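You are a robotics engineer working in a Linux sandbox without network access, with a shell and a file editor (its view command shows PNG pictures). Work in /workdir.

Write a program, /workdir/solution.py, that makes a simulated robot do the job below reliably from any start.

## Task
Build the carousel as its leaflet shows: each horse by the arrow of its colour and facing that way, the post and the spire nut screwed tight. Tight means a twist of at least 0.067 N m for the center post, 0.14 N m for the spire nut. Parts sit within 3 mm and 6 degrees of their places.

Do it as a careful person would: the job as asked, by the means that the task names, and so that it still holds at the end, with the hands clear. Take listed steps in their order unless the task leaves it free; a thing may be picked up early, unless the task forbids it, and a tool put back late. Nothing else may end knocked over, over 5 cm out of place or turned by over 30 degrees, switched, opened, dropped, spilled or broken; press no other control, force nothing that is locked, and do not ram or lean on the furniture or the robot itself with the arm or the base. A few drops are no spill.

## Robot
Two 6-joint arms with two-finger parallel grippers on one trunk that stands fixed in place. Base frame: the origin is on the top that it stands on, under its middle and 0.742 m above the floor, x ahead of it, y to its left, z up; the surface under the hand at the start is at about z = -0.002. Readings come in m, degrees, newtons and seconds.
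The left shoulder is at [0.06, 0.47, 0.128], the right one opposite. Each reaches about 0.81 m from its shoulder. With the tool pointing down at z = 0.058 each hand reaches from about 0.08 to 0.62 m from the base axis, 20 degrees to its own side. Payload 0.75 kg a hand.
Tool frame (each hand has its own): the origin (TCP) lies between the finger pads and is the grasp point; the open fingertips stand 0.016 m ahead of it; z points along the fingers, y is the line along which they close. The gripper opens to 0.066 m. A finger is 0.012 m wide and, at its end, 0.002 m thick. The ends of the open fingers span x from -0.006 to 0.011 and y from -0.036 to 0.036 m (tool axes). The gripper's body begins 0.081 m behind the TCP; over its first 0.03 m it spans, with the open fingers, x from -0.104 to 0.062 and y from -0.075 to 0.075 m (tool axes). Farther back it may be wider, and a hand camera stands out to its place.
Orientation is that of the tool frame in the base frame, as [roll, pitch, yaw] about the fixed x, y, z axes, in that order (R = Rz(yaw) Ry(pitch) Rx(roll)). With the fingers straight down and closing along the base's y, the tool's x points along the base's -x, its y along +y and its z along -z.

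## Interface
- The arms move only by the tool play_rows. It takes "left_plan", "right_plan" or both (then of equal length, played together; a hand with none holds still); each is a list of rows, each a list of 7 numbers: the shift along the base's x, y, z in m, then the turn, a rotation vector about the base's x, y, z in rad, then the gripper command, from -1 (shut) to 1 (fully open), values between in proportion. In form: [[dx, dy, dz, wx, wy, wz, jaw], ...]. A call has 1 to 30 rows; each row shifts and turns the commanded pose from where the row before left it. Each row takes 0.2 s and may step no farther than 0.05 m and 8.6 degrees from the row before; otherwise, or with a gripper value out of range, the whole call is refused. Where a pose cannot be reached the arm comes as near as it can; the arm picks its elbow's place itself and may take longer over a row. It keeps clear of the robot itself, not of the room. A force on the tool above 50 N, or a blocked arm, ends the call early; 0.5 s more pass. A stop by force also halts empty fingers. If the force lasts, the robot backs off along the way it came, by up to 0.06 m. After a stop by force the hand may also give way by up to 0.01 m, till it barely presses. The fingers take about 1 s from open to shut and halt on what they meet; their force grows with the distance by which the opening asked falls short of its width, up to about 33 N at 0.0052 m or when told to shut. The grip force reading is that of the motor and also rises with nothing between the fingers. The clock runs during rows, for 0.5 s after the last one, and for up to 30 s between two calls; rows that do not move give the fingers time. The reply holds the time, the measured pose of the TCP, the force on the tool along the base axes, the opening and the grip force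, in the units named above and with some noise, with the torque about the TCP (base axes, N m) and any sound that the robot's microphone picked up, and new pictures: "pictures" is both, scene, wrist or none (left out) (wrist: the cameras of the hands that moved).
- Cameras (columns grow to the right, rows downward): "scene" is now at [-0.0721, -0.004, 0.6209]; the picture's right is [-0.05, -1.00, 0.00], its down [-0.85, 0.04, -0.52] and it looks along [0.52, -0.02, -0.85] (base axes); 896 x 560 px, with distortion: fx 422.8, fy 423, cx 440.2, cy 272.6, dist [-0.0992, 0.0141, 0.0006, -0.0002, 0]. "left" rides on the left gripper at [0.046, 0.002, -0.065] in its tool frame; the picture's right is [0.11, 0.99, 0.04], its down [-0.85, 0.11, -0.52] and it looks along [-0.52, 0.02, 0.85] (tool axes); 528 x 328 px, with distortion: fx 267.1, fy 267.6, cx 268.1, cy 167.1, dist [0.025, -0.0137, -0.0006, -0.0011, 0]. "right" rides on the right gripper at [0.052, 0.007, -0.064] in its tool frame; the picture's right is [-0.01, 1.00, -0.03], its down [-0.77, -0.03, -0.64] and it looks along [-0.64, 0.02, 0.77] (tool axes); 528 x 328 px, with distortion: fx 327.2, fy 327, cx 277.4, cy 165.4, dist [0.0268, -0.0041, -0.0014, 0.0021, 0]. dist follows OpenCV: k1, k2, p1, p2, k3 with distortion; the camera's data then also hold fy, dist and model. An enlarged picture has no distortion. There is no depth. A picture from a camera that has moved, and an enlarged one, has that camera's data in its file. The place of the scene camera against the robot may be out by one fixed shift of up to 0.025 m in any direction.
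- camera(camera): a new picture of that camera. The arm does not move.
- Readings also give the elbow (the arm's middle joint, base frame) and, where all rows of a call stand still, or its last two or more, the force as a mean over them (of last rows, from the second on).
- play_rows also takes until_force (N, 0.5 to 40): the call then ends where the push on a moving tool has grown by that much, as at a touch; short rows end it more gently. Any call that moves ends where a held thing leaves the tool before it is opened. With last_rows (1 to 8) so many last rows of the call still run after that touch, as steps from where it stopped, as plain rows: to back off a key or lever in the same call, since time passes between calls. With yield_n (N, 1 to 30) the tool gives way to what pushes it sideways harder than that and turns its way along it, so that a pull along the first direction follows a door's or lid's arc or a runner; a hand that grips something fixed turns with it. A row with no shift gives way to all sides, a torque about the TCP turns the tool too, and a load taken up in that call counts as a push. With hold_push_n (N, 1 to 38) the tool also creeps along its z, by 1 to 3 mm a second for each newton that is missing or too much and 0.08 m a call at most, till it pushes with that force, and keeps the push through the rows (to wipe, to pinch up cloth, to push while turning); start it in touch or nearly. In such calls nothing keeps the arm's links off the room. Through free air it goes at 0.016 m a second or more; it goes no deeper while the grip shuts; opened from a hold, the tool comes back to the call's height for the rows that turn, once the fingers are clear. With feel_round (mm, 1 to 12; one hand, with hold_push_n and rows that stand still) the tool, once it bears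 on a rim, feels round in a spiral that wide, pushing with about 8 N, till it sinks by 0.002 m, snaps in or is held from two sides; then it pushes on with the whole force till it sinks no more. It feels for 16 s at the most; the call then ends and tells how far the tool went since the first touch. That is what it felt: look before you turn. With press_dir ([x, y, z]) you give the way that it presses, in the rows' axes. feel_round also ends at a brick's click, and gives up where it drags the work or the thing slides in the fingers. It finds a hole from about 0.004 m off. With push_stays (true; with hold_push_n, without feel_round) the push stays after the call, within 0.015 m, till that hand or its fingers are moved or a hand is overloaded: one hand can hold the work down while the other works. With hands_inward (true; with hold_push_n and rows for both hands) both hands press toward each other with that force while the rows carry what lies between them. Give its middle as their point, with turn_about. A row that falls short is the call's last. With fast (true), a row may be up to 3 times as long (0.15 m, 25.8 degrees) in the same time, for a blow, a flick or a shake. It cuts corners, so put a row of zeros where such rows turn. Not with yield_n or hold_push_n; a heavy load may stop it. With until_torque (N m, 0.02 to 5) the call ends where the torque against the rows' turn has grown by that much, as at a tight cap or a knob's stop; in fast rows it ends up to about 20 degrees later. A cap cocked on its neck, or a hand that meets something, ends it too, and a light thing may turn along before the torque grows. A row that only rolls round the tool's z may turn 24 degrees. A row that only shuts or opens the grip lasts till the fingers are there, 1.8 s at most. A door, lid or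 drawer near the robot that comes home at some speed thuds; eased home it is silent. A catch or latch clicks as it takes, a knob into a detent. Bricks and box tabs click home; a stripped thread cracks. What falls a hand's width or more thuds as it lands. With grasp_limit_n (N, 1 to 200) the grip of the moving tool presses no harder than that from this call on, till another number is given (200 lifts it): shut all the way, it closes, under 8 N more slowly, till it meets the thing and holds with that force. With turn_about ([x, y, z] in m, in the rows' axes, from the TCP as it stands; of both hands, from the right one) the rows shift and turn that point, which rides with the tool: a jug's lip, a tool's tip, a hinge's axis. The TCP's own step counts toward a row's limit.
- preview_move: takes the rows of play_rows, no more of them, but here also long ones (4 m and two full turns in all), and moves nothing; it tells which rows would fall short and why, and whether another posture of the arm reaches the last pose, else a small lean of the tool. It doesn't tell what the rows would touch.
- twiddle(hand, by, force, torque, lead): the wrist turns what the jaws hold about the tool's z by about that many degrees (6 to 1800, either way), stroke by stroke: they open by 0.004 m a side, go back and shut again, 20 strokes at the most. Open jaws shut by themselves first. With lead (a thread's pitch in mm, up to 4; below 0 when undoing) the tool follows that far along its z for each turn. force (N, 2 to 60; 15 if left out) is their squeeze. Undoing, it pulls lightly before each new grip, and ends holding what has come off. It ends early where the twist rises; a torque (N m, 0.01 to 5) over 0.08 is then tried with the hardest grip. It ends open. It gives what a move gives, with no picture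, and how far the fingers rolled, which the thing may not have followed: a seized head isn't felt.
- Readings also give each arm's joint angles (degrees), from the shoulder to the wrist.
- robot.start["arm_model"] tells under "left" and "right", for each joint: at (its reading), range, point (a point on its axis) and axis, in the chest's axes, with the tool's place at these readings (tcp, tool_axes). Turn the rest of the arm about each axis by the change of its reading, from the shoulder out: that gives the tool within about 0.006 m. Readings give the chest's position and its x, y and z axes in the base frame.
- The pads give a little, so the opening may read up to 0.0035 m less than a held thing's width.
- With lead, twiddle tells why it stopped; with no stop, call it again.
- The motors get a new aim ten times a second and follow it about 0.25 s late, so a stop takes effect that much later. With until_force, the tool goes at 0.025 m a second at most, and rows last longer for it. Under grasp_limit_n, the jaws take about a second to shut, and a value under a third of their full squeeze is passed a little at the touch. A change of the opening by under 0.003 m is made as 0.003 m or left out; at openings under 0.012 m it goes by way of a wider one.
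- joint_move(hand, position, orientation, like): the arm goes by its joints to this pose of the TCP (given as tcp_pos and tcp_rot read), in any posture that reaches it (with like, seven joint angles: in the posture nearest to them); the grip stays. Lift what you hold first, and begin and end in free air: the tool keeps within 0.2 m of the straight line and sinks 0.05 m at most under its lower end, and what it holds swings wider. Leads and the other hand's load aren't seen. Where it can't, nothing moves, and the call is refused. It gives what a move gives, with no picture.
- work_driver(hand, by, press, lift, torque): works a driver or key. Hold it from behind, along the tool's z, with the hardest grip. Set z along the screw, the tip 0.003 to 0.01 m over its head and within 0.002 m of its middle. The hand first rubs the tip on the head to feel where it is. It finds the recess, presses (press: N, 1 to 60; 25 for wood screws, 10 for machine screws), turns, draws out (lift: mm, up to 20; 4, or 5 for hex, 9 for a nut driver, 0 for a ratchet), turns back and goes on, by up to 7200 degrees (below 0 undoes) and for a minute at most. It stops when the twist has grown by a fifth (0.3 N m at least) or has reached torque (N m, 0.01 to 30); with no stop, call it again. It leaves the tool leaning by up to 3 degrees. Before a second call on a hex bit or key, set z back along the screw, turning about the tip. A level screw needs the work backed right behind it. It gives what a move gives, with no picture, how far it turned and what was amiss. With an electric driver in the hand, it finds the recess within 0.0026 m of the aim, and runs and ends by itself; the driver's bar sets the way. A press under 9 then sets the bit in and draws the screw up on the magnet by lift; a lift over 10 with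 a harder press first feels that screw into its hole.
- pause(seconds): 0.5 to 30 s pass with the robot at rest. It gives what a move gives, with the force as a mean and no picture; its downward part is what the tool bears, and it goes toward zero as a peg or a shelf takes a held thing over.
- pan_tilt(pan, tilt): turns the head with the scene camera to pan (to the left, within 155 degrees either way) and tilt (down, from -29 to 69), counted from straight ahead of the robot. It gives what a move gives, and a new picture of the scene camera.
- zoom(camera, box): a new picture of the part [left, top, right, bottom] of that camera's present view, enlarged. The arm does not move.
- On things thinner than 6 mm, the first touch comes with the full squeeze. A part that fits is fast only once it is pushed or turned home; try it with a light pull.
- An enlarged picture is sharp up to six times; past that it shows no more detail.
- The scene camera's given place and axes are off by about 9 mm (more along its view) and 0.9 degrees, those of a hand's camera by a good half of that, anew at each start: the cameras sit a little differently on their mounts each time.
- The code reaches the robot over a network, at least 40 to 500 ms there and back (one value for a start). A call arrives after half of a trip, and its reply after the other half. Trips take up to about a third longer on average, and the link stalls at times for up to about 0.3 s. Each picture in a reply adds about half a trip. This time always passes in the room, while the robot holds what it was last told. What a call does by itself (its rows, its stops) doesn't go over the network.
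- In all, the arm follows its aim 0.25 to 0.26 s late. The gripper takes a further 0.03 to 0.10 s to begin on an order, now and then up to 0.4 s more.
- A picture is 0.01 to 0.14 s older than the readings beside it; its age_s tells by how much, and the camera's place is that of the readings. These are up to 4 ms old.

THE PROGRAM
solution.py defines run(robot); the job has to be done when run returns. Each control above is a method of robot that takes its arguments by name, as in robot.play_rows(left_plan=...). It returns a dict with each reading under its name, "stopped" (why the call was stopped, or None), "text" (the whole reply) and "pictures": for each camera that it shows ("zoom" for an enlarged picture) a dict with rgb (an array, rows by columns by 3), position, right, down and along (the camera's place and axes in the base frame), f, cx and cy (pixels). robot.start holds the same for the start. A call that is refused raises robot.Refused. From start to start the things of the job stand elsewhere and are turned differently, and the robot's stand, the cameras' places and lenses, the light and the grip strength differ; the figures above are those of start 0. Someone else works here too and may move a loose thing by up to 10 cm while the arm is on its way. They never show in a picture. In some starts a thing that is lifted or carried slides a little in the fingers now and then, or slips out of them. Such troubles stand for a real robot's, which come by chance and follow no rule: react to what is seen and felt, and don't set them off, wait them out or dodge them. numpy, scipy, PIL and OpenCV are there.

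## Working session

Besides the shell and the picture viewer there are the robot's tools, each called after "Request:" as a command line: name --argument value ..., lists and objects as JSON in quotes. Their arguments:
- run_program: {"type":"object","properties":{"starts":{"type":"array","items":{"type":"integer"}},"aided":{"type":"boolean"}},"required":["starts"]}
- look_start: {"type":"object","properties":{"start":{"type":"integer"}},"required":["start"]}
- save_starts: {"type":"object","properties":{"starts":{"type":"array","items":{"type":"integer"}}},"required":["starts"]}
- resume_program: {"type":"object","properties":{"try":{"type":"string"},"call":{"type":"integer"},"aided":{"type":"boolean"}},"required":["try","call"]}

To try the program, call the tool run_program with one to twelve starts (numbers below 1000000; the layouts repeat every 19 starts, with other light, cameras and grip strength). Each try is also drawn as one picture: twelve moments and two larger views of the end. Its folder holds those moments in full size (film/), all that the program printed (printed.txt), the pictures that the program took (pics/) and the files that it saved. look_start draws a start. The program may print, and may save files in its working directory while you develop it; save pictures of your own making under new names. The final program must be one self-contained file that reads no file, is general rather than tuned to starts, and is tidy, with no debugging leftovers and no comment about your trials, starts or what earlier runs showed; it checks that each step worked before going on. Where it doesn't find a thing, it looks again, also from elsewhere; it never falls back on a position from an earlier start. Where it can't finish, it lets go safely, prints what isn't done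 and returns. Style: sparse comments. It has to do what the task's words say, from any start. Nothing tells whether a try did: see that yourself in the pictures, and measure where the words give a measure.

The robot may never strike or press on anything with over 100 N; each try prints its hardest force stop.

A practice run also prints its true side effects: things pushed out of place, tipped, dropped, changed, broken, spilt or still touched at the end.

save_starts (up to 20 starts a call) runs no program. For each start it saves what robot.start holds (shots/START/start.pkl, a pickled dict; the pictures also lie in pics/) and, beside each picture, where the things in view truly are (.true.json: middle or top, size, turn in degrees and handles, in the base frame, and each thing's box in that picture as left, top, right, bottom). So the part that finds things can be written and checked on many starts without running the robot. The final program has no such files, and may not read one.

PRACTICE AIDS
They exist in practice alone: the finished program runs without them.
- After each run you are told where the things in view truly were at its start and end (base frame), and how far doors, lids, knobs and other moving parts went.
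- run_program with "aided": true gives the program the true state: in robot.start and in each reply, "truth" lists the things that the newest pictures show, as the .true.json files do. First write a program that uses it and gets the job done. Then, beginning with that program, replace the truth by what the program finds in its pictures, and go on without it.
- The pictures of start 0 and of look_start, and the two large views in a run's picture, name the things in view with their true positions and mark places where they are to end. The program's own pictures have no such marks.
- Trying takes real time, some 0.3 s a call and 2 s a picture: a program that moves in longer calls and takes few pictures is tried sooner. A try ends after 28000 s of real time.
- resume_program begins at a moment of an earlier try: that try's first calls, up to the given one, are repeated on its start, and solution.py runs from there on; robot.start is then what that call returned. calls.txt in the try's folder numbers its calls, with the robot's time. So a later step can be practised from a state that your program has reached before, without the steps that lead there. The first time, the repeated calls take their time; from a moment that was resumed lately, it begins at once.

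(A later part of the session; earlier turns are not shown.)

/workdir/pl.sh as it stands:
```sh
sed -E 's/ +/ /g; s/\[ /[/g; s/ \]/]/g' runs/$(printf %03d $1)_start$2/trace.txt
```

Request:
run_program --starts '[1,3,4,5,6,7,8,10]' --aided true

```text
start 1: the program ran to its end; ended at 1377 s after 495 calls; force stops 0; side effects: none; picture: runs/035_start1/film.png
truly, at the start (base frame, m): carousel base middle [0.338, 0.01, 0.035], turned -89.0 degrees; white carousel horse middle [0.092, 0.215, 0.057], turned 29.0 degrees; blue carousel horse middle [0.069, 0.257, 0.057], turned 29.0 degrees; yellow carousel horse middle [0.138, 0.132, 0.057], turned 29.0 degrees; black carousel horse middle [0.161, 0.09, 0.057], turned 34.0 degrees; pink carousel horse middle [0.115, 0.173, 0.057], turned 26.0 degrees; green carousel horse middle [0.185, 0.049, 0.057], turned 29.0 degrees; mirror drum middle [0.382, 0.205, 0.052], turned -72.0 degrees; ceiling disc middle [0.231, -0.216, 0.016], turned -71.0 degrees; striped canopy middle [0.443, -0.319, 0.021], turned 85.0 degrees; canopy collar middle [0.405, -0.179, 0.005], turned -85.0 degrees; center post middle [0.316, 0.181, 0.094], turned -23.0 degrees; spire nut middle [0.474, 0.12, 0.009], turned -89.0 degrees; post holder middle [0.316, 0.181, 0.015], turned -71.0 degrees; horse holder middle [0.125, 0.152, 0.008], turned -61.0 degrees; carousel leaflet middle [0.622, 0.081, 0.141], turned -84.0 degrees
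truly, at the end (base frame, m): carousel base middle [0.338, 0.01, 0.035], turned -89.0 degrees; white carousel horse middle [0.092, 0.215, 0.057], turned 29.0 degrees; blue carousel horse middle [0.069, 0.257, 0.057], turned 29.0 degrees; yellow carousel horse middle [0.138, 0.132, 0.057], turned 29.0 degrees; black carousel horse middle [0.161, 0.09, 0.057], turned 34.0 degrees; pink carousel horse middle [0.115, 0.173, 0.057], turned 26.0 degrees; green carousel horse middle [0.185, 0.049, 0.057], turned 29.0 degrees; mirror drum middle [0.382, 0.205, 0.052], turned -72.0 degrees; ceiling disc middle [0.231, -0.216, 0.016], turned -71.0 degrees; striped canopy middle [0.443, -0.319, 0.021], turned 85.0 degrees; canopy collar middle [0.405, -0.179, 0.005], turned -85.0 degrees; center post middle [0.316, 0.181, 0.094], turned -23.0 degrees; spire nut middle [0.474, 0.12, 0.009], turned -89.0 degrees; post holder middle [0.316, 0.181, 0.015], turned -71.0 degrees
Trying again: the nut isn't to be found.
Trying again: the nut isn't to be found.
Trying again: the nut isn't to be found.
Trying again: the nut isn't to be found.
Trying again: the nut isn't to be found.
Giving up: the nut isn't to be found.
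Not done: post, green horse, pink horse, black horse, yellow horse, blue horse, white horse, drum, disc, canopy, collar, nut.

start 3: the program ran to its end; ended at 2000 s after 1067 calls; force stops 0; side effects: none; picture: runs/035_start3/film.png
truly, at the start (base frame, m): carousel base middle [0.295, 0.047, 0.025], turned -74.0 degrees; white carousel horse middle [0.231, 0.245, 0.045], turned -3.0 degrees; blue carousel horse middle [0.236, 0.289, 0.045], turned -5.0 degrees; yellow carousel horse middle [0.244, 0.377, 0.045], turned -5.0 degrees; black carousel horse middle [0.24, 0.333, 0.045], turned -5.0 degrees; pink carousel horse middle [0.227, 0.201, 0.045], turned -5.0 degrees; green carousel horse middle [0.248, 0.421, 0.045], turned -5.0 degrees; mirror drum middle [0.451, 0.077, 0.041], turned -114.0 degrees; ceiling disc middle [0.427, -0.279, 0.007], turned -157.0 degrees; striped canopy middle [0.118, -0.233, 0.012], turned 159.0 degrees; canopy collar middle [0.466, 0.023, -0.003], turned 154.0 degrees; center post middle [0.327, 0.266, 0.08], turned -41.0 degrees; spire nut middle [0.457, -0.061, 0.001], turned -78.0 degrees; post holder middle [0.327, 0.266, 0.006], turned -124.0 degrees; horse holder middle [0.236, 0.311, 0.0], turned -95.0 degrees; carousel leaflet middle [0.635, 0.067, 0.126], turned -98.0 degrees
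truly, at the end (base frame, m): carousel base middle [0.298, 0.044, 0.025], turned -76.0 degrees; white carousel horse middle [0.255, 0.006, 0.084], turned -45.0 degrees; blue carousel horse middle [0.303, -0.006, 0.084], turned 13.0 degrees; yellow carousel horse middle [0.339, 0.03, 0.084], turned 74.0 degrees; black carousel horse middle [0.325, 0.078, 0.084], turned 134.0 degrees; pink carousel horse middle [0.276, 0.091, 0.084], turned -166.0 degrees; green carousel horse middle [0.242, 0.055, 0.084], turned -106.0 degrees; mirror drum middle [0.29, 0.043, 0.097], turned -128.0 degrees; ceiling disc middle [0.29, 0.042, 0.152], turned 162.0 degrees; striped canopy middle [0.29, 0.042, 0.172], turned 83.0 degrees; canopy collar middle [0.29, 0.042, 0.199], turned 153.0 degrees; center post middle [0.29, 0.042, 0.13], turned -82.0 degrees; spire nut middle [0.29, 0.042, 0.223], turned -93.0 degrees; horse holder middle [0.235, 0.314, 0.0], turned -95.0 degrees; post holder middle [0.326, 0.266, 0.006], turned -124.0 degrees
The carousel is built.

start 4: the program ran to its end; ended at 2464 s after 1246 calls; force stops 0; side effects: none; picture: runs/035_start4/film.png
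truly, at the start (base frame, m): carousel base middle [0.175, -0.004, 0.03], turned -79.0 degrees; white carousel horse middle [-0.008, 0.284, 0.052], turned 33.0 degrees; blue carousel horse middle [-0.034, 0.323, 0.052], turned 33.0 degrees; yellow carousel horse middle [0.018, 0.245, 0.052], turned 33.0 degrees; black carousel horse middle [0.043, 0.206, 0.052], turned 33.0 degrees; pink carousel horse middle [0.069, 0.167, 0.052], turned 33.0 degrees; green carousel horse middle [0.095, 0.128, 0.052], turned 33.0 degrees; mirror drum middle [0.247, 0.197, 0.047], turned 56.0 degrees; ceiling disc middle [0.345, -0.417, 0.011], turned -92.0 degrees; striped canopy middle [0.212, -0.189, 0.017], turned -15.0 degrees; canopy collar middle [0.424, -0.252, 0.0], turned -41.0 degrees; center post middle [0.313, 0.12, 0.089], turned 76.0 degrees; spire nut middle [0.368, -0.106, 0.005], turned -42.0 degrees; post holder middle [0.313, 0.12, 0.01], turned -82.0 degrees; carousel leaflet middle [0.497, 0.08, 0.121], turned -77.0 degrees; horse holder middle [0.029, 0.225, 0.004], turned -57.0 degrees
truly, at the end (base frame, m): carousel base middle [0.187, 0.007, 0.03], turned -85.0 degrees; white carousel horse middle [0.136, -0.025, 0.093], turned -55.0 degrees; yellow carousel horse middle [0.227, -0.015, 0.093], turned 65.0 degrees; black carousel horse middle [0.222, 0.038, 0.093], turned 125.0 degrees; green carousel horse middle [0.13, 0.028, 0.093], turned -116.0 degrees; mirror drum middle [0.179, 0.007, 0.106], turned 1.0 degrees; ceiling disc middle [0.179, 0.007, 0.165], turned -83.0 degrees; striped canopy middle [0.179, 0.007, 0.187], turned -98.0 degrees; canopy collar middle [0.178, 0.007, 0.215], turned -145.0 degrees; center post middle [0.179, 0.006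, 0.142], turned -156.0 degrees; spire nut middle [0.179, 0.006, 0.24], turned 91.0 degrees
Trying again: the right arm was stopped in row 6 (right hand): the held thing left the tool; the commanded pose is now the measured one.
The carousel is built.

start 5: the program ran to its end; ended at 1862 s after 1156 calls; force stops 0; side effects: none; picture: runs/035_start5/film.png
truly, at the start (base frame, m): carousel base middle [0.323, -0.043, 0.03], turned -85.0 degrees; white carousel horse middle [0.28, 0.321, 0.052], turned -9.0 degrees; blue carousel horse middle [0.252, 0.14, 0.052], turned -12.0 degrees; yellow carousel horse middle [0.266, 0.23, 0.052], turned -9.0 degrees; black carousel horse middle [0.259, 0.185, 0.052], turned -9.0 degrees; pink carousel horse middle [0.246, 0.095, 0.052], turned -9.0 degrees; green carousel horse middle [0.273, 0.276, 0.052], turned -9.0 degrees; mirror drum middle [0.382, -0.174, 0.047], turned 51.0 degrees; ceiling disc middle [0.259, -0.483, 0.012], turned -93.0 degrees; striped canopy middle [0.171, -0.236, 0.017], turned -61.0 degrees; canopy collar middle [0.254, -0.34, 0.001], turned 137.0 degrees; center post middle [0.434, 0.094, 0.087], turned -143.0 degrees; spire nut middle [0.312, -0.187, 0.006], turned 36.0 degrees; horse holder middle [0.261, 0.208, 0.004], turned -99.0 degrees; post holder middle [0.434, 0.094, 0.01], turned -103.0 degrees; carousel leaflet middle [0.604, -0.036, 0.133], turned -98.0 degrees
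truly, at the end (base frame, m): carousel base middle [0.314, -0.023, 0.03], turned -111.0 degrees; white carousel horse middle [0.255, -0.03, 0.091], turned -81.0 degrees; blue carousel horse middle [0.289, -0.069, 0.091], turned -21.0 degrees; green carousel horse middle [0.273, 0.019, 0.091], turned -141.0 degrees; ceiling disc middle [0.306, -0.021, 0.162], turned -120.0 degrees; striped canopy middle [0.307, -0.021, 0.183], turned -152.0 degrees; canopy collar middle [0.306, -0.021, 0.211], turned 46.0 degrees; center post middle [0.306, -0.021, 0.139], turned -112.0 degrees; spire nut middle [0.306, -0.021, 0.237], turned -153.0 degrees; horse holder middle [0.261, 0.21, 0.004], turned -98.0 degrees
The carousel is built.

start 6: the program ran to its end; ended at 2245 s after 1332 calls; force stops 0; side effects: none; picture: runs/035_start6/film.png
truly, at the start (base frame, m): carousel base middle [0.312, -0.016, 0.027], turned -76.0 degrees; white carousel horse middle [0.226, 0.307, 0.048], turned -5.0 degrees; blue carousel horse middle [0.23, 0.353, 0.048], turned -5.0 degrees; yellow carousel horse middle [0.234, 0.398, 0.048], turned -5.0 degrees; black carousel horse middle [0.218, 0.217, 0.048], turned -5.0 degrees; pink carousel horse middle [0.222, 0.262, 0.048], turned -10.0 degrees; green carousel horse middle [0.214, 0.172, 0.048], turned -5.0 degrees; mirror drum middle [0.087, 0.064, 0.043], turned -174.0 degrees; ceiling disc middle [0.261, -0.196, 0.008], turned -73.0 degrees; striped canopy middle [0.53, -0.439, 0.013], turned 110.0 degrees; canopy collar middle [0.331, -0.359, -0.002], turned 59.0 degrees; center post middle [0.322, 0.16, 0.083], turned 33.0 degrees; spire nut middle [0.455, -0.052, 0.002], turned -157.0 degrees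; post holder middle [0.322, 0.16, 0.007], turned -91.0 degrees; horse holder middle [0.223, 0.285, 0.001], turned -95.0 degrees; carousel leaflet middle [0.595, 0.053, 0.126], turned -81.0 degrees
truly, at the end (base frame, m): carousel base middle [0.311, -0.012, 0.027], turned -106.0 degrees; white carousel horse middle [0.254, -0.023, 0.087], turned -76.0 degrees; blue carousel horse middle [0.291, -0.059, 0.087], turned -16.0 degrees; green carousel horse middle [0.267, 0.027, 0.087], turned -136.0 degrees; ceiling disc middle [0.304, -0.009, 0.157], turned -158.0 degrees; striped canopy middle [0.303, -0.009, 0.178], turned 63.0 degrees; canopy collar middle [0.303, -0.009, 0.206], turned -43.0 degrees; center post middle [0.304, -0.009, 0.135], turned -110.0 degrees; spire nut middle [0.304, -0.009, 0.23], turned 82.0 degrees; horse holder middle [0.222, 0.285, 0.001], turned -95.0 degrees
The carousel is built.

start 7: the program ran to its end; ended at 2022 s after 1321 calls; force stops 0; side effects: none; picture: runs/035_start7/film.png
truly, at the start (base frame, m): carousel base middle [0.323, 0.012, 0.027], turned -80.0 degrees; white carousel horse middle [0.202, 0.382, 0.048], turned -2.0 degrees; blue carousel horse middle [0.194, 0.152, 0.048], turned -2.0 degrees; yellow carousel horse middle [0.2, 0.336, 0.048], turned -2.0 degrees; black carousel horse middle [0.197, 0.244, 0.048], turned -2.0 degrees; pink carousel horse middle [0.195, 0.198, 0.048], turned -2.0 degrees; green carousel horse middle [0.199, 0.29, 0.048], turned -2.0 degrees; mirror drum middle [0.18, 0.01, 0.043], turned -159.0 degrees; ceiling disc middle [0.323, -0.163, 0.008], turned -90.0 degrees; striped canopy middle [0.1, -0.287, 0.014], turned 29.0 degrees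; canopy collar middle [0.275, -0.323, -0.002], turned 36.0 degrees; center post middle [0.345, 0.163, 0.084], turned -50.0 degrees; spire nut middle [0.441, -0.029, 0.002], turned -88.0 degrees; post holder middle [0.345, 0.163, 0.007], turned -82.0 degrees; horse holder middle [0.196, 0.267, 0.001], turned -92.0 degrees; carousel leaflet middle [0.609, 0.104, 0.122], turned -85.0 degrees
truly, at the end (base frame, m): carousel base middle [0.327, 0.003, 0.027], turned -109.0 degrees; white carousel horse middle [0.268, -0.006, 0.088], turned -79.0 degrees; blue carousel horse middle [0.304, -0.044, 0.088], turned -19.0 degrees; green carousel horse middle [0.284, 0.044, 0.088], turned -138.0 degrees; ceiling disc middle [0.319, 0.006, 0.159], turned 139.0 degrees; striped canopy middle [0.319, 0.005, 0.18], turned -108.0 degrees; canopy collar middle [0.319, 0.005, 0.208], turned -92.0 degrees; spire nut middle [0.319, 0.006, 0.232], turned 133.0 degrees; horse holder middle [0.195, 0.268, 0.001], turned -92.0 degrees
The carousel is built.

start 8: the program ran to its end; ended at 1903 s after 999 calls; force stops 0; side effects: none; picture: runs/035_start8/film.png
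truly, at the start (base frame, m): carousel base middle [0.291, -0.084, 0.027], turned -86.0 degrees; white carousel horse middle [0.164, 0.11, 0.049], turned 2.0 degrees; blue carousel horse middle [0.162, 0.157, 0.049], turned 6.0 degrees; yellow carousel horse middle [0.157, 0.298, 0.049], turned 2.0 degrees; black carousel horse middle [0.156, 0.345, 0.049], turned 2.0 degrees; pink carousel horse middle [0.159, 0.251, 0.049], turned 2.0 degrees; green carousel horse middle [0.161, 0.204, 0.049], turned 2.0 degrees; mirror drum middle [0.375, 0.094, 0.044], turned -173.0 degrees; ceiling disc middle [0.252, -0.305, 0.008], turned -95.0 degrees; striped canopy middle [0.334, -0.48, 0.013], turned 74.0 degrees; canopy collar middle [0.361, -0.324, -0.003], turned 70.0 degrees; center post middle [0.304, 0.063, 0.085], turned 77.0 degrees; spire nut middle [0.415, -0.186, 0.001], turned -13.0 degrees; post holder middle [0.304, 0.063, 0.006], turned -69.0 degrees; carousel leaflet middle [0.597, -0.099, 0.122], turned -76.0 degrees; horse holder middle [0.158, 0.227, 0.0], turned -88.0 degrees
truly, at the end (base frame, m): carousel base middle [0.292, -0.081, 0.027], turned -87.0 degrees; white carousel horse middle [0.24, -0.111, 0.09], turned -57.0 degrees; pink carousel horse middle [0.28, -0.028, 0.09], turned -177.0 degrees; green carousel horse middle [0.236, -0.059, 0.09], turned -117.0 degrees; ceiling disc middle [0.285, -0.081, 0.162], turned -58.0 degrees; striped canopy middle [0.284, -0.081, 0.184], turned -146.0 degrees; canopy collar middle [0.284, -0.081, 0.213], turned 103.0 degrees; spire nut middle [0.284, -0.081, 0.238], turned -47.0 degrees; horse holder middle [0.159, 0.227, 0.0], turned -87.0 degrees
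The carousel is built.

start 10: the program ran to its end; ended at 2092 s after 1272 calls; force stops 0; side effects: none; picture: runs/035_start10/film.png
truly, at the start (base frame, m): carousel base middle [0.277, -0.019, 0.029], turned -91.0 degrees; white carousel horse middle [0.18, 0.231, 0.049], turned -7.0 degrees; blue carousel horse middle [0.197, 0.359, 0.049], turned -7.0 degrees; yellow carousel horse middle [0.175, 0.188, 0.049], turned -7.0 degrees; black carousel horse middle [0.186, 0.274, 0.049], turned -14.0 degrees; pink carousel horse middle [0.192, 0.317, 0.049], turned -7.0 degrees; green carousel horse middle [0.169, 0.146, 0.049], turned -7.0 degrees; mirror drum middle [0.427, 0.409, 0.045], turned -136.0 degrees; ceiling disc middle [0.282, -0.45, 0.012], turned -107.0 degrees; striped canopy middle [0.159, -0.197, 0.017], turned -92.0 degrees; canopy collar middle [0.412, -0.021, 0.002], turned 7.0 degrees; center post middle [0.316, 0.19, 0.083], turned -71.0 degrees; spire nut middle [0.303, -0.129, 0.006], turned 121.0 degrees; post holder middle [0.316, 0.19, 0.01], turned -69.0 degrees; carousel leaflet middle [0.584, -0.053, 0.121], turned -93.0 degrees; horse holder middle [0.182, 0.253, 0.005], turned -97.0 degrees
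truly, at the end (base frame, m): carousel base middle [0.277, -0.018, 0.029], turned -97.0 degrees; white carousel horse middle [0.225, -0.038, 0.087], turned -67.0 degrees; green carousel horse middle [0.23, 0.011, 0.087], turned -126.0 degrees; ceiling disc middle [0.27, -0.018, 0.153], turned 174.0 degrees; striped canopy middle [0.27, -0.017, 0.173], turned 172.0 degrees; canopy collar middle [0.27, -0.018, 0.199], turned -17.0 degrees; center post middle [0.27, -0.017, 0.132], turned -156.0 degrees; spire nut middle [0.27, -0.017, 0.222], turned -83.0 degrees; horse holder middle [0.181, 0.252, 0.005], turned -98.0 degrees; post holder middle [0.316, 0.189, 0.011], turned -69.0 degrees
The carousel is built.
```

```bash
cd /workdir; python3 lg.py 35 '*' -b | cut -c1-900; sh pl.sh 35 1 | grep nut | head -8 | cut -c1-100
```

```text
##035_start1 chi6 chi16 cal@55 1.008  nut LOST; leaflet -34,-3,-0/-1
 c189 MISHAP the nut isn't to be found |
 c251 MISHAP the nut isn't to be found |
 c312 MISHAP the nut isn't to be found |
 c371 MISHAP the nut isn't to be found |
 c432 MISHAP the nut isn't to be found |
 c493 MISHAP the nut isn't to be found |
##035_start10 chi23 chi79 cal@59 1.011  nut -10,-3,-2/43 nut:9.0r105 (5) st20/105 scr -.2 [.09 .14 .14] post(15)@405 nut:9.2r105R g#177 59/57/31(0 3 -0 2 -0 1) g#179 61/60/56(1 -0 0 -0 -1 7) green(8)@489 pink@533 black@577 yellow@619 blue:3.4l20R blue(11)@720 white@759 drum@798 nut:2.5r62 disc@850 canopy@891 collar@931 nut:2.5r62 (4) st20/90 scr -.2 [.20 .22 .38] nut(25)@1264
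##035_start3 chi7 chi49 cal@57 1.010  nut -9,-9,-2/44 nut:6.1r90 (4) st20/120 scr -.3 [.07 -.00 .25] post(10)@284 nut:6.1r90 green@331 pink@373 black@414 yellow@462 blue@504 white@552 drum@595 nut:6.1r90 disc@645 canopy@689 collar@738 nut:6.1r90 (4) st20/105 scr -.1 [.14 .19 .43] nut(22)@1059
##035_start4 chi17 chi32 cal@58 1.003  nut 17,7,-2/43 (4) st20/120 scr -.6 [.06 .06 .06] post(16)@386 green@440 pink@482 black@520 yellow(6)@576 blue:3.8l0R blue(8)@665 white@710 drum@752 disc@801 canopy@840 collar@877 (4) st30/105
 c1195 REPLY stopped in row 6 (right hand): the held thing left the tool; the commanded pose is now the measured one |
 c1195 MISHAP the right arm was stopped in row 6 (right hand): the held thing left the tool; the commanded pose is now the measured one | (20) st20/120 g#477 27/70/76(0 0 -0 1 0 0) scr -.2 [.21 .27 .29] nut@1238
##035_start5 chi10 chi35 cal@67 1.004  nut:8.4r105 (4) st20/90 scr -.7 [.06 .18 .20] post(16)@451 nut:8.4r105 green@504 pink@545 black@593 yellow@648 blue@694 white@738 drum@784 nut:7.7r90R disc@853 canopy@900 collar@940 (4) st30/90 m#360 74/83(-2 3 0) m#364 74/82(-0 3 -0) scr 2.0 [-.07 -.05 SPUN] nut(22)@1146
##035_start6 chi15 chi29 cal@58 1.005  nut 4,-15,-3/43 nut:7.3r90 (4) st20/90 m#68 90/88(1 -1 -4) m#70 91/88(1 -0 -3) scr -1.0 [.15 .16 .23] post(17)@408 nut:7.8r90 green@458 pink@497 black(7)@560 yellow@609 blue:3.3l20R blue(8)@689 white@730 drum@771 nut:7.6r90 disc@830 canopy@867 collar@908 nut:7.5r90 (4) st30/90 m#484 74/71(-0 3 -0) scr -.2 [.20 .26 SPUN] nut(28)@1323
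##035_start7 chi13 chi45 cal@59 1.009  nut 17,-4,-2/43 nut:8.8r90R (6) st30/90 scr -.3 [.09 .10 .13] post(18)@424 green@468 pink@508 black@549 yellow@593 blue@655 white@703 drum@751 disc@814 canopy(9)@905 collar@943 (4) st30/90 scr .2 [.18 .13 SPUN] nut(24)@1313
##035_start8 chi5 chi21 cal@61 1.004  (4) st10/120 scr .0 [-.00 .07 .25] post(8)@277 green@330 pink@376 g#177 64/59/0(1 13 2 8 -2 10) black@428 yellow@468 blue@517 white@559 drum@606 disc@654 canopy@701 collar@742 (4) st10/120 scr .1 [.06 .19 .36] nut(16)@990
c127 COMPARE scale 1.008 base -1,-1,-0/0; disc 1,0,-0/0; canopy 1,-0,-0/0; rack 2,-1,-0/0; green 1,-
c137 suggest nut 0.15 [318.75 132.13 9.63]
c138 match nut [#45 0.29 n9 st0] [307.44 128.29 10.64] yaw 102
c189 MISHAP the nut isn't to be found
c199 suggest nut 0.19 [319.16 131.06 9.63]
c200 match nut [#46 0.21 n9 st0] [312.42 130.25 10.7] yaw 105
c251 MISHAP the nut isn't to be found
c312 MISHAP the nut isn't to be found
```

```bash
cd /workdir && ls && wc -l src/*.py
```

```text
cal0.pkl
cal16.pkl
cal5.pkl
cals.pkl
dev.py
e.py
e_cal.py
e_lib.py
fv.py
lf.py
lg.py
mk.sh
mont.py
pics
pl.sh
runs
shots
solution.py
src
src33
src34
src35
start0
sub.py
sug.py
t.py
t1.py
t2.py
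t3.py
undef.py
v
wire.py
   190 src/a_geom.py
   116 src/b_view.py
   118 src/c_shape.py
   174 src/e_fit.py
   186 src/f_arm.py
   162 src/g_room.py
   159 src/h_kit.py
   167 src/i_bench.py
   112 src/j_calib.py
   319 src/k_survey.py
   124 src/l_plan.py
   336 src/m_work.py
   106 src/x_dev.py
  2269 total
```

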